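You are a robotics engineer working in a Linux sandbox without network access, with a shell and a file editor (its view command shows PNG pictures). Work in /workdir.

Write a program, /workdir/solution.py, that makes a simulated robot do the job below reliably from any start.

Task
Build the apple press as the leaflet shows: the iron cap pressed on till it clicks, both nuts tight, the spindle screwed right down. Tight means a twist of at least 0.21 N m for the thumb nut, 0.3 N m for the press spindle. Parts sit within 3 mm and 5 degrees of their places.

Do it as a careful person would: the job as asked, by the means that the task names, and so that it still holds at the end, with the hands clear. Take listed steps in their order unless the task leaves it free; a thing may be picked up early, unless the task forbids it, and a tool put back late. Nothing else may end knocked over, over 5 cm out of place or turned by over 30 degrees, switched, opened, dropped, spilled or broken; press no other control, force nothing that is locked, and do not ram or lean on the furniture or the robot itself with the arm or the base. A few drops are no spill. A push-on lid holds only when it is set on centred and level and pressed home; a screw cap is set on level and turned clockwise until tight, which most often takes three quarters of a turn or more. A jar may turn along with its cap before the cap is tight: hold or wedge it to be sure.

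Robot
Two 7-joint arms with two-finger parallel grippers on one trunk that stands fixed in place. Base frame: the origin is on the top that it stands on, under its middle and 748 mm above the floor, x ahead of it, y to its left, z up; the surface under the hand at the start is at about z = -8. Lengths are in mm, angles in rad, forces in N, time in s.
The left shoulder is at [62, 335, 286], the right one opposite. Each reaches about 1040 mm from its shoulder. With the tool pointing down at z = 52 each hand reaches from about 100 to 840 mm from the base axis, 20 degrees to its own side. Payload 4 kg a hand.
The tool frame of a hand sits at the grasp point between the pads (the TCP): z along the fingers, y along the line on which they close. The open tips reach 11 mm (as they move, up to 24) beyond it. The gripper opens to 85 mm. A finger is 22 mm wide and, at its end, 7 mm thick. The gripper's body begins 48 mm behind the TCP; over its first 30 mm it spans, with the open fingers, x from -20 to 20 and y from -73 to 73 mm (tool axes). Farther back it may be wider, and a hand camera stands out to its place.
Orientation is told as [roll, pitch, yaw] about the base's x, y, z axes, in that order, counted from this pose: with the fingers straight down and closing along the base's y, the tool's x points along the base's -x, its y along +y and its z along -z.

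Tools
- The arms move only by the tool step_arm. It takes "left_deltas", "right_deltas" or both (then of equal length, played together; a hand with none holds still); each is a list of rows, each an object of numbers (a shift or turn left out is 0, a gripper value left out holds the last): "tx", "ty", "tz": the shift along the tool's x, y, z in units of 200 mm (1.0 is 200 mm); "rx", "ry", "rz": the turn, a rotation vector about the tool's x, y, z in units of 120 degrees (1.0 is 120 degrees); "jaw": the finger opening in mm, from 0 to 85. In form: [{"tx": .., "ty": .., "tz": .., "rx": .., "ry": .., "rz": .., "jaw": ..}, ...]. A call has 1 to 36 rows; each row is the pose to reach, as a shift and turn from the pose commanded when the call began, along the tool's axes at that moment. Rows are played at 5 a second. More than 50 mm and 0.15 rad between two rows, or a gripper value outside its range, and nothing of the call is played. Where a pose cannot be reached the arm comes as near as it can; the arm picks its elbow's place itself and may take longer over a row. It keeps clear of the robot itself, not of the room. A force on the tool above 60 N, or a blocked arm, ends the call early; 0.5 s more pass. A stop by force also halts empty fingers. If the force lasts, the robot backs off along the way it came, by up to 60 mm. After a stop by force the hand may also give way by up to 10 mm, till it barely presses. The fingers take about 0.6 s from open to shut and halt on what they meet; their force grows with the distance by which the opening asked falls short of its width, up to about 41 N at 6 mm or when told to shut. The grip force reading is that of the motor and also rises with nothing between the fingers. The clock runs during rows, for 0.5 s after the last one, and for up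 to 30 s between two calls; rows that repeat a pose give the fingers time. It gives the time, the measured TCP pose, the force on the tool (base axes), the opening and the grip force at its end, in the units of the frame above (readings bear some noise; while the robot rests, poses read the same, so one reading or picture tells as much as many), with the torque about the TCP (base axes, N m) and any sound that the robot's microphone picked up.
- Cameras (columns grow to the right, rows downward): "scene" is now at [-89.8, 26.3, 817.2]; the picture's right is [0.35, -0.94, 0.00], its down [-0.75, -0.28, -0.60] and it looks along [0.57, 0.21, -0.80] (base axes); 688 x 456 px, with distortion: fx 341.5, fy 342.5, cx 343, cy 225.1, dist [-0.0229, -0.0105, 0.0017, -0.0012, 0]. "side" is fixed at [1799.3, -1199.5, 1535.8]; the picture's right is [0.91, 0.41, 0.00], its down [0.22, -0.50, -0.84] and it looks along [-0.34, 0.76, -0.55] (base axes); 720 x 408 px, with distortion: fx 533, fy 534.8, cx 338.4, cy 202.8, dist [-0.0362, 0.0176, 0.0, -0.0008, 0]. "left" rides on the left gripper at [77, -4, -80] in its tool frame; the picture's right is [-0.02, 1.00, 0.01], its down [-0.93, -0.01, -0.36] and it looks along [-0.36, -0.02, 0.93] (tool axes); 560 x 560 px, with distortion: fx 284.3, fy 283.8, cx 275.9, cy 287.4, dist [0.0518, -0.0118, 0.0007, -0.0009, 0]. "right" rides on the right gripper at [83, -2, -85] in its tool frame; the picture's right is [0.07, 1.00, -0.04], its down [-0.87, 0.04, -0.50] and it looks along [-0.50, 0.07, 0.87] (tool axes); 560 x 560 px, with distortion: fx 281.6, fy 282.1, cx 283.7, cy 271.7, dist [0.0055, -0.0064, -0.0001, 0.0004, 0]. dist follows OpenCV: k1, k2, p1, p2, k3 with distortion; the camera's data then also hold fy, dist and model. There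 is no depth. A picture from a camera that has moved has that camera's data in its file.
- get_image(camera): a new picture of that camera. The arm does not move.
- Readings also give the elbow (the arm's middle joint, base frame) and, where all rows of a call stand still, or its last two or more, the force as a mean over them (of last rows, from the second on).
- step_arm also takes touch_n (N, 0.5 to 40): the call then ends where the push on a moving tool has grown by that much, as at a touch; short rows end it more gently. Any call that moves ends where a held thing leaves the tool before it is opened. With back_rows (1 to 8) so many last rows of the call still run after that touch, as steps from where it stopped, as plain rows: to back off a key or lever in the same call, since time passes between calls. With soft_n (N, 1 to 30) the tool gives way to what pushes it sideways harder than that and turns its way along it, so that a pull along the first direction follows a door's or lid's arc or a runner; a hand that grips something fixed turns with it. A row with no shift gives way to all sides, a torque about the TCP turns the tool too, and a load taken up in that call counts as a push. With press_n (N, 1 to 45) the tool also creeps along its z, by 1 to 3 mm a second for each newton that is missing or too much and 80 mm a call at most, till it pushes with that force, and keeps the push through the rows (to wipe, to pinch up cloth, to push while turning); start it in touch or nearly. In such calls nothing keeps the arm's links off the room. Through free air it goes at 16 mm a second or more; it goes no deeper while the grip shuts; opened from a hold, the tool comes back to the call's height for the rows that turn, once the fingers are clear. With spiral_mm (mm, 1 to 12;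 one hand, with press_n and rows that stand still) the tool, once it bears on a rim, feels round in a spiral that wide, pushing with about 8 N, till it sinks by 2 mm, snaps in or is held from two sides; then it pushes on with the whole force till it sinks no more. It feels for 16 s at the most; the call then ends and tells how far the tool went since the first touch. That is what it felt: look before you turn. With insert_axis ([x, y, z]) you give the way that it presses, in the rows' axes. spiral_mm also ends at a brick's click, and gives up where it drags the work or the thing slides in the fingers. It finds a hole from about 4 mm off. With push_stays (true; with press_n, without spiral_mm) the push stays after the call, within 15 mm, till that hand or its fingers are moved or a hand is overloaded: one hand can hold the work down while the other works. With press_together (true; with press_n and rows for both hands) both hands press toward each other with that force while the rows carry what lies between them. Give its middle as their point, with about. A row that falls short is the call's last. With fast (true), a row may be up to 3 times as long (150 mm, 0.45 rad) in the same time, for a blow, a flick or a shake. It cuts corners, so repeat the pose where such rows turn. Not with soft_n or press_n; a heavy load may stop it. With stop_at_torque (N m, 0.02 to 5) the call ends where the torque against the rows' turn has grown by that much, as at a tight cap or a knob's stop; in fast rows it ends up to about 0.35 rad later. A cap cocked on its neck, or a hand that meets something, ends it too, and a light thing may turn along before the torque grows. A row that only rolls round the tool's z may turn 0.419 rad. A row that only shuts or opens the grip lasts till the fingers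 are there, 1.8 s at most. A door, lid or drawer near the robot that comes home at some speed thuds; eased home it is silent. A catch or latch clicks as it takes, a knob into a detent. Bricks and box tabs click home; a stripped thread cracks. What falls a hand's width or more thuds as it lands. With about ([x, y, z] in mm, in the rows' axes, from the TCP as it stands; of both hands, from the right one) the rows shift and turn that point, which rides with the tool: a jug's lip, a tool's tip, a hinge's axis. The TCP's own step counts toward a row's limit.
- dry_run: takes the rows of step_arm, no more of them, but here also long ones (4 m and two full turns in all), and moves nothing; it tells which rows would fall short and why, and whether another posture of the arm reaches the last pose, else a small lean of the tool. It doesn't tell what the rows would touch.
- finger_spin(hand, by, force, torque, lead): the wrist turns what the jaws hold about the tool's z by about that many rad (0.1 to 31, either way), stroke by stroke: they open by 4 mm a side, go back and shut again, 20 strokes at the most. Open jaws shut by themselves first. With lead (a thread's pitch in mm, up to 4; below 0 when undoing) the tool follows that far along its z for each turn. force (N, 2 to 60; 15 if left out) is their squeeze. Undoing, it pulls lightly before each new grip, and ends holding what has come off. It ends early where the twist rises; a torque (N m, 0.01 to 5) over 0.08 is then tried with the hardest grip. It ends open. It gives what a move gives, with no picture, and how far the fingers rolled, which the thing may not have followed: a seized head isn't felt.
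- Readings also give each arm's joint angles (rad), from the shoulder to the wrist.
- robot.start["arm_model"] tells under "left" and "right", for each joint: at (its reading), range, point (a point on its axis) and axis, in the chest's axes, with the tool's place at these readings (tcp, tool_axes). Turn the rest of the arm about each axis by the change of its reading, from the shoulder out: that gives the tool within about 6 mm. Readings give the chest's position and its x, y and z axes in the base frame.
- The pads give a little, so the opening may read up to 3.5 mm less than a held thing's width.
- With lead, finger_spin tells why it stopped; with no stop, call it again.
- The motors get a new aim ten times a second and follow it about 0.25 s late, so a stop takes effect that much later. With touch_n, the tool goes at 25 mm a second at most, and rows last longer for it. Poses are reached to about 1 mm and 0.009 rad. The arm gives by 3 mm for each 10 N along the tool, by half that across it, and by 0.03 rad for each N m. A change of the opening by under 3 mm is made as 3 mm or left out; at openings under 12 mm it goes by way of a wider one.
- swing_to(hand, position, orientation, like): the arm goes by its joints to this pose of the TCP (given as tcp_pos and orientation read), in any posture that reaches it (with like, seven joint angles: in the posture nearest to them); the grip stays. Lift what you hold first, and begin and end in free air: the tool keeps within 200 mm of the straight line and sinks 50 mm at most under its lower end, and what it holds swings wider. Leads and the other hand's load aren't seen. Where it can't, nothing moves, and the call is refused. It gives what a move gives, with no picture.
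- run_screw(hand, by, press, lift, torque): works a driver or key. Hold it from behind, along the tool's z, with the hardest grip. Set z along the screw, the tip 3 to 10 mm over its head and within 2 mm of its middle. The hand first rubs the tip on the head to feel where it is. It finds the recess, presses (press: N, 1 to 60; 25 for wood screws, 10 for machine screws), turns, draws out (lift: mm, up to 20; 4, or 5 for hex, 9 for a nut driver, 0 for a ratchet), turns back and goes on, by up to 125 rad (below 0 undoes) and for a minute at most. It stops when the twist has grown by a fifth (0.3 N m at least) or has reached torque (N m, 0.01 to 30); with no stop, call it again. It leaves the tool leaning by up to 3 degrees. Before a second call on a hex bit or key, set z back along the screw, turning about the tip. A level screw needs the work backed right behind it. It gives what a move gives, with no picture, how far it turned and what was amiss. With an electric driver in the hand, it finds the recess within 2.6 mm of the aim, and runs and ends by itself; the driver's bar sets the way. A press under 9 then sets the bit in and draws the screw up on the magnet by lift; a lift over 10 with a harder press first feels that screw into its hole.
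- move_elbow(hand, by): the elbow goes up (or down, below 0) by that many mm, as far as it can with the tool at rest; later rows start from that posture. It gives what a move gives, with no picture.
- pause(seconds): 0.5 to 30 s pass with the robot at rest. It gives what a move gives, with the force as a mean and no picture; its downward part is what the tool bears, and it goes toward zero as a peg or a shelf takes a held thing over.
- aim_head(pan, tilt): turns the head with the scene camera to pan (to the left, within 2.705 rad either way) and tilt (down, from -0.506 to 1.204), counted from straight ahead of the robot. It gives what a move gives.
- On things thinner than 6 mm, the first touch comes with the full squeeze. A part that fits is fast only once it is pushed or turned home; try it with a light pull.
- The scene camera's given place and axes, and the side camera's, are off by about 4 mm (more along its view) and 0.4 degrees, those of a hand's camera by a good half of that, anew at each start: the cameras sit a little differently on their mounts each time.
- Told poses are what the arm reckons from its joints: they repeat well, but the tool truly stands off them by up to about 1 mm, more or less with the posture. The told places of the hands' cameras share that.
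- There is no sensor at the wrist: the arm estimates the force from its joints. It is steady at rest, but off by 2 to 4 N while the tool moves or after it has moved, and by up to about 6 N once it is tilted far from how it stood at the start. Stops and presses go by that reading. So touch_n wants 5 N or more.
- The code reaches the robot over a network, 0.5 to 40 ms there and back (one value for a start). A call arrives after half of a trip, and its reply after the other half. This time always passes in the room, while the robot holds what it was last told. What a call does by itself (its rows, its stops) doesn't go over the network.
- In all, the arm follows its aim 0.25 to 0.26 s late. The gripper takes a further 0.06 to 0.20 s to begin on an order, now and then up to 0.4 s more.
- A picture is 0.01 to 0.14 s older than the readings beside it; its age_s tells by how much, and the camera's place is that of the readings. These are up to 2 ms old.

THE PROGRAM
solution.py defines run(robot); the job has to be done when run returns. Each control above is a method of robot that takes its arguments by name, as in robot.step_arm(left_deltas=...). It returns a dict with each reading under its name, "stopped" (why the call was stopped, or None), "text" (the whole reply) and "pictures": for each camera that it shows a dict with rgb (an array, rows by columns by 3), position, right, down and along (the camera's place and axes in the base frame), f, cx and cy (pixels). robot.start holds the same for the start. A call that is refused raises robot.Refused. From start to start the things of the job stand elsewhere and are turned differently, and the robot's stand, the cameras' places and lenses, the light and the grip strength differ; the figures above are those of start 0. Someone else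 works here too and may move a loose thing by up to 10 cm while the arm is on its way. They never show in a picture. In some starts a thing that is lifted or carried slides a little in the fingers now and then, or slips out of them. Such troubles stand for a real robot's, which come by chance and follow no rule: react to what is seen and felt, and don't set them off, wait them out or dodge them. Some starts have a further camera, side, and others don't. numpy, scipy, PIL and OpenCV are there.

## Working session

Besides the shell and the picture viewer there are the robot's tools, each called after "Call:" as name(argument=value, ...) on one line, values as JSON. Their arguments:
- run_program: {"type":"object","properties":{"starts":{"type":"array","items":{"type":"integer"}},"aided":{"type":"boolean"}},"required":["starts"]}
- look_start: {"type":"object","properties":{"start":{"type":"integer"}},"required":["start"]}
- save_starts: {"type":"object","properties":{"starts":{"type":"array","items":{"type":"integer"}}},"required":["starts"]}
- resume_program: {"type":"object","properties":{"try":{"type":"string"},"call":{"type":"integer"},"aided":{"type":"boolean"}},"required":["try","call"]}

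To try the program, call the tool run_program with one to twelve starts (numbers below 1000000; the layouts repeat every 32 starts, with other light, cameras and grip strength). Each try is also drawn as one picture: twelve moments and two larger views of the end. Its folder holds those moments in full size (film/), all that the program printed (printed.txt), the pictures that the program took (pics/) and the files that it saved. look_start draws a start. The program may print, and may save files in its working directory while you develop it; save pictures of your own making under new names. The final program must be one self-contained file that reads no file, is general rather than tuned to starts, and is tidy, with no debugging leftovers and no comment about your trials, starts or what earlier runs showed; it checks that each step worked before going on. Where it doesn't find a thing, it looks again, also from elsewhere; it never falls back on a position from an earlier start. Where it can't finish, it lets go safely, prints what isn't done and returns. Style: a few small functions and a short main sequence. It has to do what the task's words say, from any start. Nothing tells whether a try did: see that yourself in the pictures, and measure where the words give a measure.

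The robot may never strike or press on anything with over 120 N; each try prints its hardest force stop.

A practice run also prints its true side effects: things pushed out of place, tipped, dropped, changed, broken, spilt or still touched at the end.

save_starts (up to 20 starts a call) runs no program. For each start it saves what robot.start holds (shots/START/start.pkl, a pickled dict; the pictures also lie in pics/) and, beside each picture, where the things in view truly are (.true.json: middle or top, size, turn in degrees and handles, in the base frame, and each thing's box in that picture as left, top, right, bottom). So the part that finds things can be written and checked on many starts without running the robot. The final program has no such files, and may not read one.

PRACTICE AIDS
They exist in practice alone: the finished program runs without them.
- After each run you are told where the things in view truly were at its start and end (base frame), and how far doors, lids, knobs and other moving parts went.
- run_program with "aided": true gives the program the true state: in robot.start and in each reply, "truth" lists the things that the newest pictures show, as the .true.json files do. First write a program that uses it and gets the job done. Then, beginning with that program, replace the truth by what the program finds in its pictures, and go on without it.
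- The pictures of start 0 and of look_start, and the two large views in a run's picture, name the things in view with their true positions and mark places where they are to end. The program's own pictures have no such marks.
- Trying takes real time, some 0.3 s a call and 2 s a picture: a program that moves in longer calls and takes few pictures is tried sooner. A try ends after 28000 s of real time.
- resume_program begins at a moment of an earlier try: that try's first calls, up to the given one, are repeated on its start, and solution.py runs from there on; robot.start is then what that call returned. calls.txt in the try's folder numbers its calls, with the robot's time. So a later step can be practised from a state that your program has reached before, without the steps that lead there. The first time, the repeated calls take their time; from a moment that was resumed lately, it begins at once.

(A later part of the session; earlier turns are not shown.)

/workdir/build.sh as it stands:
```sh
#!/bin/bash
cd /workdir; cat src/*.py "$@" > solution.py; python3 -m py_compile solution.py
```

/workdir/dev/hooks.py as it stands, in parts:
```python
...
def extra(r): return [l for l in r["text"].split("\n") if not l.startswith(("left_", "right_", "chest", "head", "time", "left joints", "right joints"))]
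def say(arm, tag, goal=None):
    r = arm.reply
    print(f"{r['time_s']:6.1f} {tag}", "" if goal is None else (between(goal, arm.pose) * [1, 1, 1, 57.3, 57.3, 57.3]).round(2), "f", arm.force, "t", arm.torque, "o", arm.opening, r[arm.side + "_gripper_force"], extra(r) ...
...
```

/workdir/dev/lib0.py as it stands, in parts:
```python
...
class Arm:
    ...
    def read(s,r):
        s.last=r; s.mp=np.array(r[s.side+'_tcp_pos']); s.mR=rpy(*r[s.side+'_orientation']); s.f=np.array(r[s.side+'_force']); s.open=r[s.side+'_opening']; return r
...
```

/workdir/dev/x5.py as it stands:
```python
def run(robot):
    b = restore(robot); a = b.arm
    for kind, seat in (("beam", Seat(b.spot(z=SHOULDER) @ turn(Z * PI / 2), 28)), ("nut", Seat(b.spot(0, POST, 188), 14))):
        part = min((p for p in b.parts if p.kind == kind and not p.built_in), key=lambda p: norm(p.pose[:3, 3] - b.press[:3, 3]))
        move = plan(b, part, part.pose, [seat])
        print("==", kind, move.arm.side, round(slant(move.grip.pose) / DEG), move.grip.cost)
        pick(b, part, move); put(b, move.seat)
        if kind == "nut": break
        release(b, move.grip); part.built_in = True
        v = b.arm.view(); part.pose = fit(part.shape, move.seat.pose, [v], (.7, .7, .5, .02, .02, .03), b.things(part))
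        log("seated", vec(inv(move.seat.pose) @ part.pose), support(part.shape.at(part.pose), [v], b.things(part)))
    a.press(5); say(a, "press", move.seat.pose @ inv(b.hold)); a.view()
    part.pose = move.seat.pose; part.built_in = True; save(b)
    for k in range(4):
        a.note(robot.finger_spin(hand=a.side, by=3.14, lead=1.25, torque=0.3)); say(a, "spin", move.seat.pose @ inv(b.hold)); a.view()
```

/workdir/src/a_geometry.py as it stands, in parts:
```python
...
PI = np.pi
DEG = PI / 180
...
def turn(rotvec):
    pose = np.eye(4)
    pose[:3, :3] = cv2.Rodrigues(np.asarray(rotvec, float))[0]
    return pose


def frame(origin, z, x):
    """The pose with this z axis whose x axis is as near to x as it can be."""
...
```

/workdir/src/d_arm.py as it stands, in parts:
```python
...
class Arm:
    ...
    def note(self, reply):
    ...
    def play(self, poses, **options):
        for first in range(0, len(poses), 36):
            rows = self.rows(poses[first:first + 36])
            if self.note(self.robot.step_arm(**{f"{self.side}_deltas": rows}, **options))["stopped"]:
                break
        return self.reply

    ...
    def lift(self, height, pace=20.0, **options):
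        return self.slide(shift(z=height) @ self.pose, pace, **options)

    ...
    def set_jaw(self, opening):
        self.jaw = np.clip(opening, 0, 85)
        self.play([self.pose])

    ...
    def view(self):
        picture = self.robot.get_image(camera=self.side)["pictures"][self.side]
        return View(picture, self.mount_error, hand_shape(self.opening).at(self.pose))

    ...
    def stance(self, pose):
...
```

View /workdir/view/a.png

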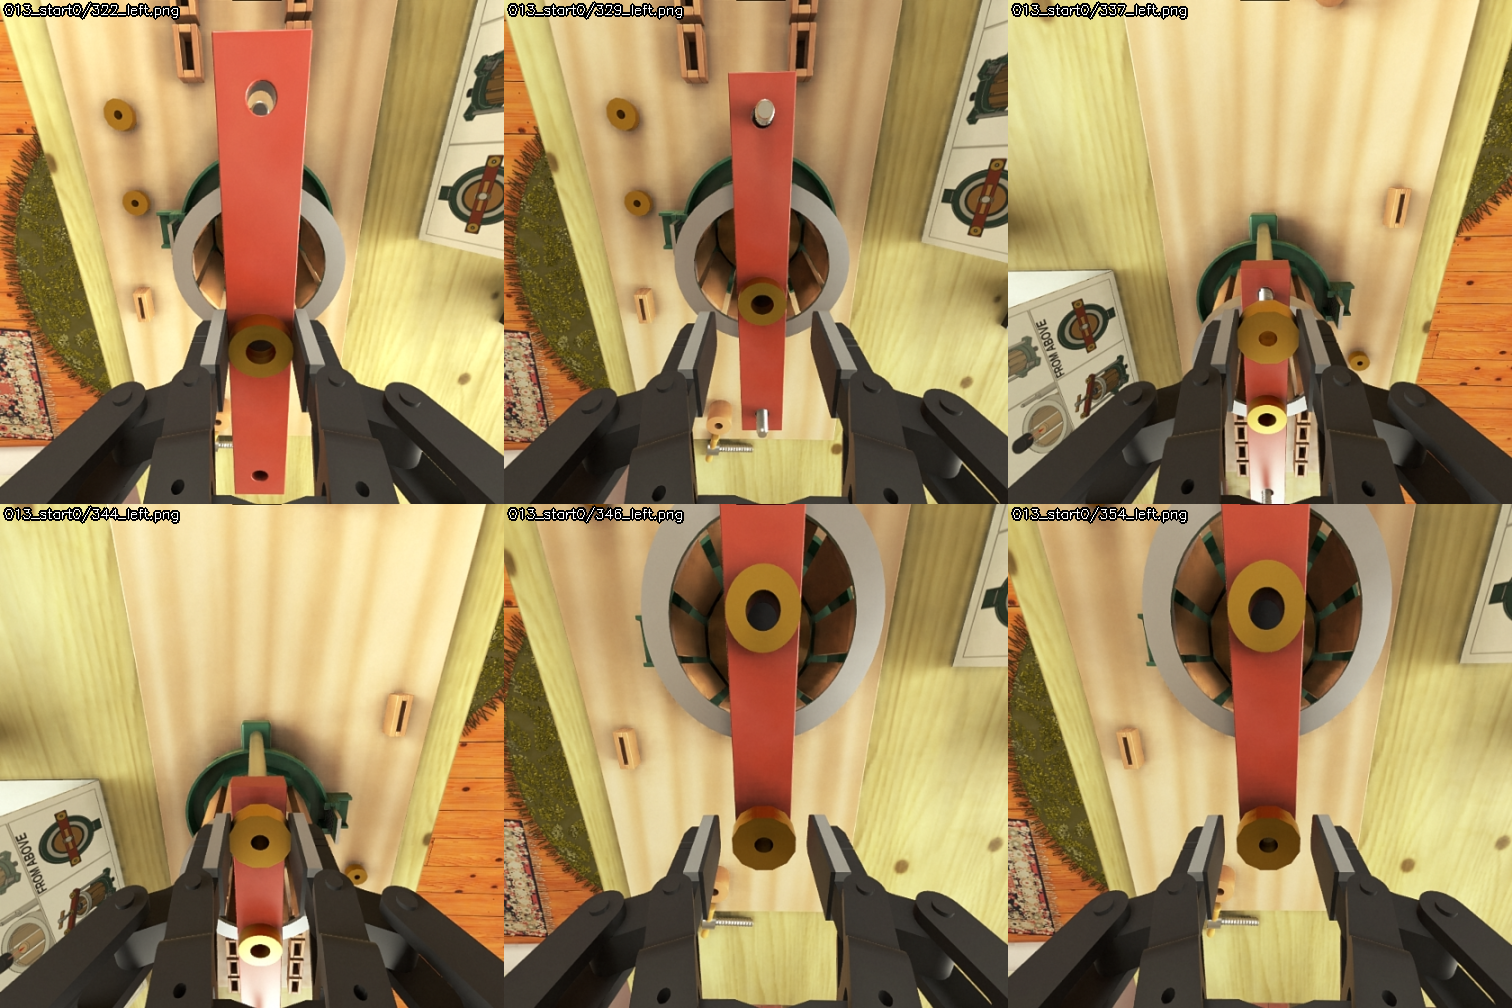

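```bash
cd /workdir && python3 - <<'E'
s=open('dev/x5.py').read()
a=s.index("    for k in range(4):")
s=s[:a]+'''    goal = move.seat.pose @ inv(b.hold)
    def roll(by, pace=.4, **o):
        n = int(abs(by) / pace) + 1
        for k in range(0, n, 36):
            a.note(robot.step_arm(left_deltas=[dict(rz=float(by * (j + 1) / n / (120 * DEG)), jaw=float(a.jaw)) for j in range(min(36, n - k))], **o))
            if a.reply["stopped"]: break
    for k in range(12):
        h = a.pose[2, 3] - goal[2, 3]
        roll(2.85 - a.stance(a.pose)[6], .4 if h > 2 else .1, press_n=4, stop_at_torque=0.25); say(a, f"stroke {a.stance(a.pose)[6]:.2f}", goal)
        if a.reply["stopped"]: break
        a.set_jaw(38); roll(-11 * PI / 6); a.set_jaw(0)
    a.view()
    for k in range(22):
        roll(0.05); print(round(a.stance(a.pose)[6], 3), a.torque[2], a.opening, a.force[2], extra(a.reply))
    a.set_jaw(45); say(a, "open"); a.lift(20); a.view()
'''
open('dev/x5.py','w').write(s)
E
./build.sh dev/hooks.py dev/state.py dev/x5.py
```

```text
(no output)
```

Call:
resume_program(try="012_start0", call=276)

```text
start 0: the program ran to its end; ended at 625 s after 77 calls; force stops 0; side effects: the hand isn't clear of press nut1; picture: runs/014_start0/film.png
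truly, at the start (base frame, mm): oak stave middle [570.0, -75.0, 59.0], turned 94.0 degrees; oak stave middle [566.0, -31.0, 59.0], turned -85.0 degrees; oak stave middle [562.0, 14.0, 59.0], turned -85.0 degrees; oak stave middle [558.0, 58.0, 59.0], turned -85.0 degrees; oak stave middle [531.0, 115.0, 59.0], turned 94.0 degrees; oak stave middle [469.0, -84.0, 59.0], turned -85.0 degrees; oak stave middle [443.0, -47.0, 59.0], turned 92.0 degrees; oak stave middle [460.0, 4.0, 59.0], turned -87.0 degrees; oak stave middle [456.0, 49.0, 59.0], turned -85.0 degrees; oak stave middle [452.0, 93.0, 59.0], turned -85.0 degrees; drain ring middle [574.0, 477.0, 8.0], turned -161.0 degrees; spout sieve middle [630.0, 398.0, 25.0], turned -84.0 degrees; basket hoop middle [420.0, 460.0, 12.0], turned 169.0 degrees; wooden plunger middle [318.0, 626.0, 60.0], turned 106.0 degrees; cross beam middle [621.0, -108.0, 14.0], turned -82.0 degrees; iron cap middle [609.0, 551.0, 11.0], turned -56.0 degrees
truly, at the end (base frame, mm): oak stave middle [527.0, 268.0, 86.0], turned -85.0 degrees; oak stave middle [496.0, 214.0, 86.0], turned 24.0 degrees; oak stave middle [486.0, 314.0, 86.0], turned -12.0 degrees; oak stave middle [454.0, 310.0, 86.0], turned 23.0 degrees; oak stave middle [423.0, 258.0, 86.0], turned -85.0 degrees; oak stave middle [520.0, 236.0, 86.0], turned 59.0 degrees; oak stave middle [514.0, 297.0, 86.0], turned 131.0 degrees; oak stave middle [464.0, 211.0, 86.0], turned -13.0 degrees; oak stave middle [436.0, 228.0, 86.0], turned -49.0 degrees; oak stave middle [430.0, 289.0, 86.0], turned 58.0 degrees; spout sieve middle [561.0, 270.0, 52.0], turned 95.0 degrees; basket hoop middle [475.0, 263.0, 137.0], turned 95.0 degrees; wooden plunger middle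 [476.0, 262.0, 96.0], turned -175.0 degrees; cross beam middle [475.0, 263.0, 183.0], turned -85.0 degrees; iron cap middle [476.0, 262.0, 151.0], turned -13.0 degrees; thumb nut middle [627.0, 159.0, 10.0], turned 13.0 degrees
  hold [ 0.43  0.18 -0.18  0.02  0.1  -0.24] (0.76, 125)
       press [ 0.35 -0.12  0.1   0.    0.    0.  ] (0.69, 101)
       over [-0.19  0.24 29.45 -0.09 -0.42 -0.17]
       down [-0.06 -0.19 -0.05 -0.09 -0.13 -0.17] [ 0.2 -1.1  3.4] None
       seated [-0.06  0.48 -0.14  0.04 -0.03 -0.05] (0.73, 156)
== nut left 0 0.0
       pregrasp [ 0.01 -0.18 -0.    0.02  0.02  0.01] (0.63, 89)
 500.8 at [ 0.19  0.66  0.48  0.   -0.09  0.15] f [2.1 0.9 0.7] t [-0.02  0.26  0.05] o 45.6 0.2 []
 502.4 shut 28.2 [0.59 0.16 0.48 0.33 0.07 0.14] f [ 2.7 -0.3  0.7] t [0.12 0.31 0.03] o 28.4 41.3 []
       hold [-0.24 -0.11  0.22 -0.03 -0.07  0.  ] (0.7, 59)
       press [-0.02  0.11 -0.02  0.    0.    0.  ] (0.62, 228)
       over [ 0.29  0.14 16.37  0.02  0.1  -0.01]
       down [ 0.28 -0.12  9.07  0.13  0.06 -0.01] [ 1.2 -0.3  1.9] stopped in row 5 (left hand): the force on the tool changed by as much as was asked; the commanded pose now lies on the row's line, as far along as the tool got
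 514.2 press [ 0.02  0.46  9.05 -0.11  0.1  -0.  ] f [ 0.6 -0.4  3.9] t [0.15 0.29 0.14] o 28.1 40.7 []
 521.4 stroke 2.84 [ -0.78  -0.74   7.95   0.42   0.15 105.2 ] f [ 0.6 -2.6  3.4] t [0.02 0.26 0.09] o 28.1 40.7 []
 538.4 stroke 2.85 [ -0.48  -0.34   6.05  -0.06   0.14 104.8 ] f [-0.1 -3.3  2.5] t [ 0.24  0.3  -0.05] o 28.1 40.7 []
 555.4 stroke 2.85 [ -0.38  -0.44   3.55  -0.13   0.03 104.97] f [-0.2 -4.5  6.6] t [ 0.11  0.38 -0.06] o 28.1 40.9 []
 573.6 stroke 2.85 [ -0.08  -0.24   1.05   0.16  -0.   104.51] f [-0.3 -3.6  3. ] t [0.16 0.06 0.09] o 28.1 40.5 []
 596.4 stroke 2.85 [ -0.28  -0.24  -1.15   0.12   0.18 105.2 ] f [ 1.1 -1.1  2.9] t [-0.07  0.17  0.03] o 28.1 41.0 []
 606.9 stroke -2.04 [-0.18  0.16 -2.95 -0.09 -0.04 25.09] f [ 1.3 -1.   0.1] t [0.23 0.32 0.09] o 28.1 40.3 ['stopped in row 10 (left hand): the torque grew by the amount asked; the commanded pose is now the measured one']
-1.989 0.12 28.1 0.5 []
-1.941 0.09 28.1 1.4 []
-1.887 0.13 28.1 0.5 []
-1.838 0.13 28.1 0.3 []
-1.789 0.16 28.1 0.6 []
-1.743 0.17 28.1 0.8 []
-1.688 0.15 28.1 0.8 []
-1.639 0.08 28.1 1.5 []
-1.586 0.09 28.1 0.1 []
-1.539 0.12 28.1 0.8 []
-1.491 0.13 28.1 1.3 []
-1.445 0.21 28.1 1.2 []
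-1.396 0.22 28.1 0.7 []
-1.344 0.17 28.1 1.0 []
-1.292 0.2 28.1 0.7 []
-1.244 0.17 28.1 1.6 []
-1.194 0.18 28.1 1.3 []
-1.145 0.16 28.1 0.7 []
-1.091 0.17 28.1 1.4 []
-1.042 0.23 28.1 0.7 []
-0.993 0.19 28.1 0.8 []
-0.942 0.17 28.1 0.9 []
 624.3 open  f [ 2.  -0.5  0.7] t [0.09 0.27 0.07] o 44.8 0.1 []
```

```bash
cd /workdir; d=$(ls -d runs/* | tail -1); grep -E "stroke|s press|[0-9] press" $d/printed.txt | cut -c1-200 | head -5
```

```text
 514.2 press [ 0.02  0.46  9.05 -0.11  0.1  -0.  ] f [ 0.6 -0.4  3.9] t [0.15 0.29 0.14] o 28.1 40.7 []
 521.4 stroke 2.84 [ -0.78  -0.74   7.95   0.42   0.15 105.2 ] f [ 0.6 -2.6  3.4] t [0.02 0.26 0.09] o 28.1 40.7 []
 538.4 stroke 2.85 [ -0.48  -0.34   6.05  -0.06   0.14 104.8 ] f [-0.1 -3.3  2.5] t [ 0.24  0.3  -0.05] o 28.1 40.7 []
 555.4 stroke 2.85 [ -0.38  -0.44   3.55  -0.13   0.03 104.97] f [-0.2 -4.5  6.6] t [ 0.11  0.38 -0.06] o 28.1 40.9 []
 573.6 stroke 2.85 [ -0.08  -0.24   1.05   0.16  -0.   104.51] f [-0.3 -3.6  3. ] t [0.16 0.06 0.09] o 28.1 40.5 []
```

```bash
cd /workdir && python3 - <<'E'
s=open('dev/x5.py').read()
a=s.index("    for k in range(12):")
s=s[:a]+'''    for k in range(12):
        z0 = a.pose[2, 3]
        roll(2.85 - a.stance(a.pose)[6], .17, press_n=3, stop_at_torque=0.25); say(a, f"stroke {a.stance(a.pose)[6]:.2f} {a.pose[2, 3] - z0:.1f}", goal)
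        if a.reply["stopped"]: break
        end = frame((*goal[:2, 3], a.pose[2, 3]), -Z, a.pose[:3, 0])
        a.set_jaw(38); a.play([end @ turn(Z * r) for r in np.linspace(0, -11 * PI / 6, 18)[1:]]); a.set_jaw(0)
    a.view()
    for k in range(26):
        roll(0.04); print(round(a.stance(a.pose)[6], 3), a.torque[2], a.opening, a.force[2], *extra(a.reply), end=" | ")
    a.set_jaw(45); say(a, "open"); a.lift(20); a.view()
'''
s=s.replace("a.play([end @ turn(Z * r) for r in np.linspace(0, -11 * PI / 6, 18)[1:]])","a.play([end @ turn(Z * r) for r in np.linspace(0, -11 * PI / 6, 43)[1:]])")
open('dev/x5.py','w').write(s)
E
./build.sh dev/hooks.py dev/state.py dev/x5.py
```

```text
(no output)
```

Call:
resume_program(try="012_start0", call=276)

```text
start 0: the program ran to its end; ended at 706 s after 95 calls; force stops 0; side effects: the hand isn't clear of press nut1; picture: runs/015_start0/film.png
truly, at the start (base frame, mm): oak stave middle [570.0, -75.0, 59.0], turned 94.0 degrees; oak stave middle [566.0, -31.0, 59.0], turned -85.0 degrees; oak stave middle [562.0, 14.0, 59.0], turned -85.0 degrees; oak stave middle [558.0, 58.0, 59.0], turned -85.0 degrees; oak stave middle [531.0, 115.0, 59.0], turned 94.0 degrees; oak stave middle [469.0, -84.0, 59.0], turned -85.0 degrees; oak stave middle [443.0, -47.0, 59.0], turned 92.0 degrees; oak stave middle [460.0, 4.0, 59.0], turned -87.0 degrees; oak stave middle [456.0, 49.0, 59.0], turned -85.0 degrees; oak stave middle [452.0, 93.0, 59.0], turned -85.0 degrees; drain ring middle [574.0, 477.0, 8.0], turned -161.0 degrees; spout sieve middle [630.0, 398.0, 25.0], turned -84.0 degrees; basket hoop middle [420.0, 460.0, 12.0], turned 169.0 degrees; wooden plunger middle [318.0, 626.0, 60.0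], turned 106.0 degrees; cross beam middle [621.0, -108.0, 14.0], turned -82.0 degrees; iron cap middle [609.0, 551.0, 11.0], turned -56.0 degrees
truly, at the end (base frame, mm): oak stave middle [528.0, 267.0, 86.0], turned -85.0 degrees; oak stave middle [496.0, 214.0, 86.0], turned 23.0 degrees; oak stave middle [487.0, 313.0, 86.0], turned -13.0 degrees; oak stave middle [454.0, 310.0, 86.0], turned 23.0 degrees; oak stave middle [423.0, 258.0, 86.0], turned -85.0 degrees; oak stave middle [520.0, 235.0, 86.0], turned 59.0 degrees; oak stave middle [515.0, 296.0, 86.0], turned 131.0 degrees; oak stave middle [463.0, 211.0, 86.0], turned -13.0 degrees; oak stave middle [436.0, 228.0, 86.0], turned -49.0 degrees; oak stave middle [430.0, 289.0, 86.0], turned 58.0 degrees; spout sieve middle [561.0, 270.0, 52.0], turned 95.0 degrees; basket hoop middle [475.0, 262.0, 137.0], turned 95.0 degrees; wooden plunger middle [476.0, 262.0, 96.0], turned -175.0 degrees; cross beam middle [476.0, 262.0, 183.0], turned -84.0 degrees; iron cap middle [476.0, 262.0, 151.0], turned -13.0 degrees; thumb nut middle [627.0, 159.0, 10.0], turned 13.0 degrees
 0.1  -0.12  0.   -0.    0.01  0.  ] (0.62, 89)
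 501.0 at [-0.38  0.08  0.07  0.13 -0.39 -0.13] f [1.9 0.8 1. ] t [-0.01  0.28 -0.05] o 45.6 0.2 []
 502.6 shut 28.2 [-0.38  0.08  0.27  0.13 -0.39 -0.13] f [1.7 0.6 1.1] t [ 0.01  0.27 -0.04] o 28.4 40.4 []
       hold [ 0.3  -0.1  -0.09  0.02  0.07 -0.  ] (0.67, 61)
       press [ 0.06  0.03 -0.03  0.    0.    0.01] (0.64, 226)
       over [ 0.09 -0.56 16.06 -0.23  0.03 -0.25]
       down [ 0.09 -0.06  8.66 -0.12 -0.   -0.25] [ 1.6 -0.3  1.6] stopped in row 6 (left hand): the force on the tool changed by as much as was asked; the commanded pose now lies on the row's line, as far along as the tool got
 514.5 press [ 0.01  0.11  8.63  0.05 -0.11 -0.18] f [ 1.  -0.4  3.8] t [0.07 0.28 0.01] o 28.4 40.9 []
 522.3 stroke 2.86 -1.0 [ -0.19   0.11   7.63  -0.23  -0.11 104.68] f [ 1.4 -0.1  3.4] t [-0.02  0.28  0.02] o 28.4 41.6 []
 546.7 stroke 2.86 -1.0 [ -0.39  -0.19   6.43  -0.04  -0.07 104.11] f [ 1.1 -0.5  3.6] t [0.24 0.17 0.08] o 28.1 41.2 []
 570.3 stroke 2.85 -0.9 [  0.21   0.01   5.03  -0.22  -0.35 104.8 ] f [0.6 0.6 3.9] t [-0.03  0.29 -0.02] o 28.1 41.0 []
 590.9 stroke 2.85 -1.3 [  0.01   0.11   3.43  -0.06  -0.22 104.51] f [ 1.2 -1.3  3.5] t [-0.02  0.08  0.1 ] o 28.1 40.9 []
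 612.0 stroke 2.85 -0.9 [  0.01   0.21   2.73  -0.11  -0.19 105.08] f [1.8 0.1 2.8] t [-0.07  0.28  0.11] o 28.1 40.6 []
 636.2 stroke 2.86 -1.0 [  0.01   0.31   1.43  -0.23  -0.11 104.68] f [-0.1  0.3  4.5] t [ 0.05 -0.06  0.03] o 28.1 41.2 []
 658.5 stroke 2.85 -1.1 [  0.11   0.11   0.53   0.03   0.04 104.68] f [ 1.5 -0.3  1.9] t [0.12 0.33 0.  ] o 28.1 40.8 []
 684.4 stroke 2.49 -1.0 [ -0.39   0.01  -0.87  -0.16  -0.03 125.71] f [ 2.6 -0.8  1.2] t [ 0.09  0.23 -0.1 ] o 28.1 40.7 ['stopped in row 33 (left hand): the torque grew by the amount asked; the commanded pose is now the measured one']
2.523 0.13 28.1 -0.1 | 2.558 0.07 28.1 1.5 | 2.599 0.0 28.1 1.7 | 2.637 0.17 28.1 0.1 | 2.674 0.41 28.1 0.1 | 2.715 0.39 28.4 0.7 | 2.749 0.36 28.4 1.2 | 2.791 0.42 28.4 0.8 | 2.829 0.58 28.4 1.0 | 2.872 0.54 28.8 1.3 | 2.913 0.45 28.8 0.8 | 2.953 0.39 28.8 0.3 | 2.993 0.52 28.8 0.0 | 3.038 0.44 29.1 -0.6 | 3.076 0.38 28.8 0.8 | 3.112 0.29 28.8 0.8 | -3.127 0.28 28.8 1.5 | -3.082 0.16 28.8 0.7 | -3.04 0.18 28.4 0.8 | -3.007 0.38 28.4 0.8 | -2.968 0.45 28.1 1.4 | -2.935 0.56 28.4 1.8 | -2.902 0.6 28.4 1.9 | -2.858 0.67 28.8 2.0 | -2.817 0.63 28.8 1.6 | -2.768 0.47 28.8 0.8 |  704.6 open  f [ 1.7 -0.1  0.7] t [0.19 0.29 0.12] o 44.8 0.0 []
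```

```bash
cd /workdir && cat build.sh && wc -l src/*.py dev/*.py && cat src/a_geometry.py src/b_models.py
```

```text
#!/bin/bash
cd /workdir; cat src/*.py "$@" > solution.py; python3 -m py_compile solution.py
  179 src/a_geometry.py
  121 src/b_models.py
  198 src/c_vision.py
  170 src/d_arm.py
  143 src/e1_bench.py
   82 src/e2_search.py
  104 src/f_handling.py
   25 dev/S.py
   32 dev/geo.py
   21 dev/hooks.py
   41 dev/lib0.py
   41 dev/meas1.py
   18 dev/meas2.py
   36 dev/meas3.py
   12 dev/meas4.py
   23 dev/meas5.py
   22 dev/mkstate.py
   19 dev/mont.py
   18 dev/state.py
   15 dev/t1.py
   22 dev/t10.py
    8 dev/t11.py
   11 dev/t12.py
   11 dev/t13.py
   12 dev/t14.py
   10 dev/t2.py
   18 dev/t3.py
    4 dev/t4.py
   22 dev/t5.py
    8 dev/t6.py
   11 dev/t7.py
    5 dev/t8.py
    6 dev/t9.py
   15 dev/truth.py
   37 dev/x1.py
   38 dev/x2.py
   25 dev/x3.py
    6 dev/x4.py
   29 dev/x5.py
 1618 total
"""Builds the apple press with two arms and their hand cameras.

Every part is a small model of boxes and tubes.  The models' edges are fitted to
the pictures to find the parts, on the table and in the fingers, and the same
models tell which grips and ways are free.  Lengths are in mm, angles in rad.
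"""
import copy
import itertools
from collections import namedtuple
from functools import lru_cache

import cv2
import numpy as np
from numpy.linalg import inv, norm
from scipy.spatial.transform import Rotation

X, Y, Z = np.eye(3)
PI = np.pi
DEG = PI / 180


class Failed(Exception):
    """A step did not work."""


# ---------------------------------------------------------------- geometry

def unit(v):
    return v / np.maximum(norm(v, axis=-1, keepdims=True), 1e-9)


def shift(x=0.0, y=0.0, z=0.0):
    pose = np.eye(4)
    pose[:3, 3] = x, y, z
    return pose


def turn(rotvec):
    pose = np.eye(4)
    pose[:3, :3] = cv2.Rodrigues(np.asarray(rotvec, float))[0]
    return pose


def frame(origin, z, x):
    """The pose with this z axis whose x axis is as near to x as it can be."""
    z = unit(np.asarray(z, float))
    y = unit(np.cross(z, x))
    pose = shift(*origin)
    pose[:3, :3] = np.c_[np.cross(y, z), y, z]
    return pose


def carry(pose, points):
    return np.asarray(points) @ pose[:3, :3].T + pose[:3, 3]


def nudged(pose, step):
    """The pose shifted by step[:3] and turned on the spot by step[3:6]."""
    new = turn(step[3:6]) @ pose
    new[:3, 3] = pose[:3, 3] + step[:3]
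    return new


def between(a, b):
    """The step that nudges pose a into pose b."""
    return np.r_[b[:3, 3] - a[:3, 3], Rotation.from_matrix(b[:3, :3] @ a[:3, :3].T).as_rotvec()]


def line(a, b):
    """Rows of (point, direction) along a straight edge."""
    a, b = np.asarray(a, float), np.asarray(b, float)
    count = int(np.clip(norm(b - a) / 3, 2, 20))
    along = (np.arange(count)[:, None] + 0.8) / (count + 0.6)
    return np.hstack([a + (b - a) * along, np.tile(unit(b - a), (count, 1))])


def loop(corners):
    return np.vstack([line(a, b) for a, b in zip(corners, np.roll(corners, 1, 0))])


def oblong(x, y, z):
    return np.array([(x, y, z), (-x, y, z), (-x, -y, z), (x, -y, z)])


def circle(radius, z):
    a = np.linspace(0, 2 * PI, int(np.clip(2.5 * radius, 16, 72)), endpoint=False)
    return np.c_[radius * np.cos(a), radius * np.sin(a), z + 0 * a, -np.sin(a), np.cos(a), 0 * a]


def carry_edges(pose, edges):
    return np.hstack([carry(pose, edges[:, :3]), edges[:, 3:] @ pose[:3, :3].T])


class Shape:
    """Boxes and tubes (pose, half sizes, bore; a box has a bore below 0) with their sharp edges."""

    def __init__(self, poses, half, bore, edges):
        self.poses, self.half, self.bore, self.edges = map(np.asarray, (poses, half, bore, edges))

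    def at(self, pose, scale=1.0):
        poses = self.poses.copy()
        poses[:, :3, 3] *= scale
        edges = carry_edges(pose, self.edges * np.repeat([scale, 1], 3))
        return Shape(pose @ poses, self.half * scale, self.bore * scale, edges)

    def local(self, points):
        return (np.atleast_2d(points) - self.poses[:, None, :3, 3]) @ self.poses[:, :3, :3]

    def outline(self, eye):
        """The sharp edges, and the flanks of the tubes as they show from the eye."""
        edges = [self.edges]
        for pose, half, bore, (seen,) in zip(self.poses, self.half, self.bore, self.local(eye)):
            if bore >= 0 and norm(seen[:2]) > 1.2 * half[0]:
                for side in (-1, 1):
                    a = np.arctan2(seen[1], seen[0]) + side * np.arccos(half[0] / norm(seen[:2]))
                    flank = half * (np.cos(a), np.sin(a), 1)
                    edges.append(line(*carry(pose, [flank * (1, 1, -1), flank])))
        return np.vstack(edges)

    def hides(self, points, eye):
        """Which of the points the eye cannot see for this shape."""
        p = self.local(points)
        d = self.local(eye) - p + 1e-7
        half, bore = self.half[:, None] - 0.25, self.bore[:, None]
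        ends = (-half - p) / d, (half - p) / d
        enter, leave = np.minimum(*ends).max(2).clip(0), np.maximum(*ends).min(2).clip(None, 1)
        a, b, c = ((u[..., :2] * v[..., :2]).sum(2) for u, v in ((d, d), (p, d), (p, p)))
        outer, inner = (np.sqrt(np.maximum(b * b - a * (c - r * r), 0)) for r in (half[..., 0], bore + 0.25))
        enter = np.where(bore < 0, enter, np.maximum(enter, (-b - outer) / a))
        leave = np.where(bore < 0, leave, np.minimum(leave, (-b + outer) / a))
        in_bore = (bore > 0) & (enter > (-b - inner) / a) & (leave < (-b + inner) / a)
        return ((enter < leave) & ~in_bore).any(0)

    def distance(self, points):
        """How far each point is from the shape; below 0 inside it."""
        p = np.abs(self.local(points))
        out = p - self.half[:, None]
        tubes = self.bore >= 0
        radius, bore = np.hypot(p[tubes, :, 0], p[tubes, :, 1]), self.bore[tubes, None]
        out[tubes, :, 0] = radius - self.half[tubes, :1]
        out[tubes, :, 1] = np.where(bore > 0, bore - radius, -np.inf)
        return (norm(out.clip(0), axis=2) + out.max(2).clip(None, 0)).min(0)


def join(*shapes, edges=None):
    poses, half, bore, own = (np.concatenate([getattr(s, name) for s in shapes])
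                              for name in ("poses", "half", "bore", "edges"))
    return Shape(poses, half, bore, own if edges is None else np.vstack(edges))


def box(size, middle=(0, 0, 0)):
    x, y, z = half = np.divide(size, 2)
    top, foot = oblong(x, y, z), oblong(x, y, -z)
    edges = np.vstack([loop(top), loop(foot), *map(line, top, foot)])
    return Shape([np.eye(4)], [half], [-1.0], edges).at(shift(*middle))


def tube(radius, low, high, bore=0.0):
    z = (high - low) / 2
    edges = np.vstack([circle(r, end) for r in (radius, bore) if r for end in (z, -z)])
    return Shape([np.eye(4)], [(radius, radius, z)], [bore], edges).at(shift(z=low + z))


def gap(a, b, far=40.0):
    """The least distance between two shapes, or far if it is more than that."""
    least = far
    for solid, other in ((a, b), (b, a)):
        points = other.edges[:, :3]
        middle, extent = solid.poses[:, :3, 3], (np.abs(solid.poses[:, :3, :3]) @ solid.half[..., None])[..., 0]
        low, high = middle - extent - far, middle + extent + far
        points = points[((points > low.min(0)) & (points < high.max(0))).all(1)]
        if len(points):
            near = ((low < points.max(0)) & (high > points.min(0))).all(1)
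            if near.any():
                part = Shape(solid.poses[near], solid.half[near], solid.bore[near], ())
                least = min(least, part.distance(points).min())
    return least


# ---------------------------------------------------------------- models
# The press's frame lies on the board under its middle: x to the spout, the posts along y.
# All measures are at size 1; the kit's true size is measured on the press.

FLOOR, RIM, SOCKET, GROOVE = 28, 48, 54, 88
POST, SHOULDER, STUD_TOP = 96, 174, 202
BOARD_THICKNESS = 12


def press_shape():
    corners = (np.arange(10) + 0.5) * PI / 5
    decagon = np.c_[np.cos(corners), np.sin(corners), 0 * corners] / np.cos(PI / 10)
    socket = loop(oblong(4.75, 13.25, RIM) + SOCKET * X)
    bowl = np.vstack([circle(85.9, 44), circle(82.8, 44)])
    posts = [tube(*size).at(shift(y=y)) for y in (POST, -POST)
             for size in ((7, 30, SHOULDER), (4, SHOULDER, STUD_TOP))]
    guides = [box((17.5, 8.8, 26), (86.8, y, RIM - 13)) for y in (17.3, -17.3)]
    edges = [loop(decagon * r + RIM * Z) for r in (45.9, 62.1)]
    edges += [carry_edges(turn(Z * k * PI / 5), socket) for k in range(10)]
    edges += [bowl[bowl[:, 0] < 79], *(p.edges for p in posts), *(g.edges[g.edges[:, 2] > RIM - 1] for g in guides)]
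    return join(tube(86, 22, 44, 82.8), tube(83, 22, FLOOR), tube(62, FLOOR, RIM, 47), *posts, *guides,
                box((30, 226, 16), (0, 0, 22)), box((30, 40, 12), (95, 0, 28)), edges=edges)


def stave_shape():
    body, core = box((25.8, 9, 111), (0, 0, 57.5)), box((21.8, 5, 115), (0, 0, 57.5))
    return join(body, core, edges=[body.edges, *(loop(oblong(10.9, 2.5, z)) for z in (0, 115))])


def beam_shape():
    bar, bush = box((225, 29.6, 14), (0, 0, 7)), tube(14, 14, 22, 6.2)
    holes = [carry_edges(shift(x=x), circle(4.5, z)) for x in (POST, -POST) for z in (0, 14)]
    return join(bar, bush, edges=[bar.edges, bush.edges, *holes])


def spindle_shape():
    handle = tube(5.9, -42.5, 42.5).at(shift(z=73) @ turn(Y * PI / 2))
    return join(tube(10, 61, 83), tube(5, 0, 61), handle)


def tip_reach(opening):
    """How far the finger tips stand beyond the TCP."""
    return np.sqrt(57.15 ** 2 - (opening / 2 - 5.5) ** 2) - 32.8


def finger_shape(opening):
    y, z = opening / 2, tip_reach(opening)

    def link(a, b, width, thickness):
        a, b = np.r_[0, a], np.r_[0, b]
        return box((width, thickness, norm(b - a) + 10)).at(frame((a + b) / 2, b - a, X))

    return join(box((22, 6.8, 37.5), (0, y + 3.4, z - 18.75)), box((16, 6, 36), (0, y + 9.6, z - 23.5)),
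                link((y + 7, z - 45), (y + 26, z - 51), 27, 12), link((y + 7, z - 47), (13, -80), 39, 12),
                link((y + 26, z - 49), (55 + y / 8, -60 - y * 0.65), 27, 13))


@lru_cache(maxsize=200)
def hand_shape(opening):
    finger = finger_shape(opening)
    hand = join(finger, finger.at(turn(Z * PI)), box((32, 50, 54), (0, 0, -75)), box((32, 76, 40), (0, 0, -83)),
                tube(39, -200, -99), tube(50, -360, -200), box((24, 40, 42), (-47, 0, -101)),
                box((44, 40, 40), (85, -3, -98)), box((50, 96, 70), (60, 0, -143)))
    return join(hand, edges=[hand.edges[::3]])


PRESS = press_shape()
BOARD = box((338, 792, BOARD_THICKNESS), (34, 2, -BOARD_THICKNESS / 2))
TABLE = box((3000, 3000, 40), (0, 0, -BOARD_THICKNESS - 20))
HOLDERS = join(box((16, 53, 16), (160, 111, 8)),
               *(box((23, 40, 18), (x, -171.5 - 46 * k, 9)) for x in (64.3, -40.8) for k in range(5)))
STAND, STAND_PLACE = tube(20, 0, 30, 6.7), shift(65, 326)
SHAPES = {
    "sieve": box((33, 4, 44), (0, 0, 22)),
    "ring": tube(45, 0, 8.8, 17.8),
    "stave": stave_shape(),
    "hoop": join(tube(65.5, 0, 17, 62), tube(65, 14, 17, 50.8),
                 edges=[circle(65.5, 0), circle(65.5, 17), circle(50.8, 17), circle(50.8, 14)]),
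    "plunger": join(tube(45, 0, 16), tube(14, 16, 116)),
    "cap": tube(17.9, 0, 14.6),
    "beam": beam_shape(),
    "nut": join(tube(14.7, 4, 14, 4), tube(9, 0, 4, 4)),
    "spindle": spindle_shape(),
}
OBLONG = ("sieve", "stave", "beam", "spindle")

# Brightness, redness and yellowness beside the board's, in the order in which the parts are looked for.
TINTS = {"hoop": (0.11, -0.07, -0.18), "beam": (-0.3, 0.54, -0.2), "ring": (0.36, -0.12, -0.23),
         "plunger": (-0.05, 0.13, 0.15), "stave": (-0.36, 0.21, 0.11), "cap": (-0.72, -0.08, -0.24),
         "nut": (-0.26, 0.15, 0.5), "spindle": (0.03, -0.06, -0.18), "sieve": (0.05, -0.06, -0.18)}

# Where a part can be pinched: height, distance from its axis, width, the fingers' headings, and how awkward it is.
ROUND, FACES, EDGES = np.arange(20) * PI / 10, (0, PI), (PI / 2, -PI / 2)
PINCHES = {
    "sieve": [(40, 0, 4, FACES, 0), (36, 0, 33, EDGES, 2)],
    "ring": [(12.5, 0, 0, ROUND, 0), (7, 31, 28, ROUND, 2)],
    "stave": [(105, 0, 9, FACES, 0), (102, 0, 25.8, EDGES, 2)],
    "hoop": [(17, 57.5, 16, ROUND, 0)],
    "plunger": [(102, 0, 28, ROUND, 0)],
    "cap": [(12.5, 0, 35.8, ROUND, 0)],
    "beam": [(12.5, 0, 29.6, FACES, 0)],
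    "nut": [(13.5, 0, 29, ROUND, 0)],
    "spindle": [(75, 0, 20, FACES, 0), (45, 0, 10, EDGES, 1)],
}
Grip = namedtuple("Grip", "pose width free shut cost")


@lru_cache(maxsize=None)
def grips(kind, size):
    """The ways to hold a part.  A pinch of width 0 spreads the fingers in a hole instead."""
    found = []
    for height, radius, width, headings, cost in PINCHES[kind]:
        width *= size
        tilts = np.arange(-120, 121, 15) * DEG if width else [0]
        openings = (width, width + 17, 0) if width else (0, 0, 19)
        for heading, tilt, depth in itertools.product(headings, tilts, (10, 6, 3, 0, -3, -6)):
            pose = turn(Z * heading) @ shift(0, radius * size, height * size) @ turn(X * PI) @ turn(Y * tilt)
            found.append(Grip(pose @ shift(z=depth - tip_reach(width)), *openings, cost + (10 - depth) / 3))
    return found
```

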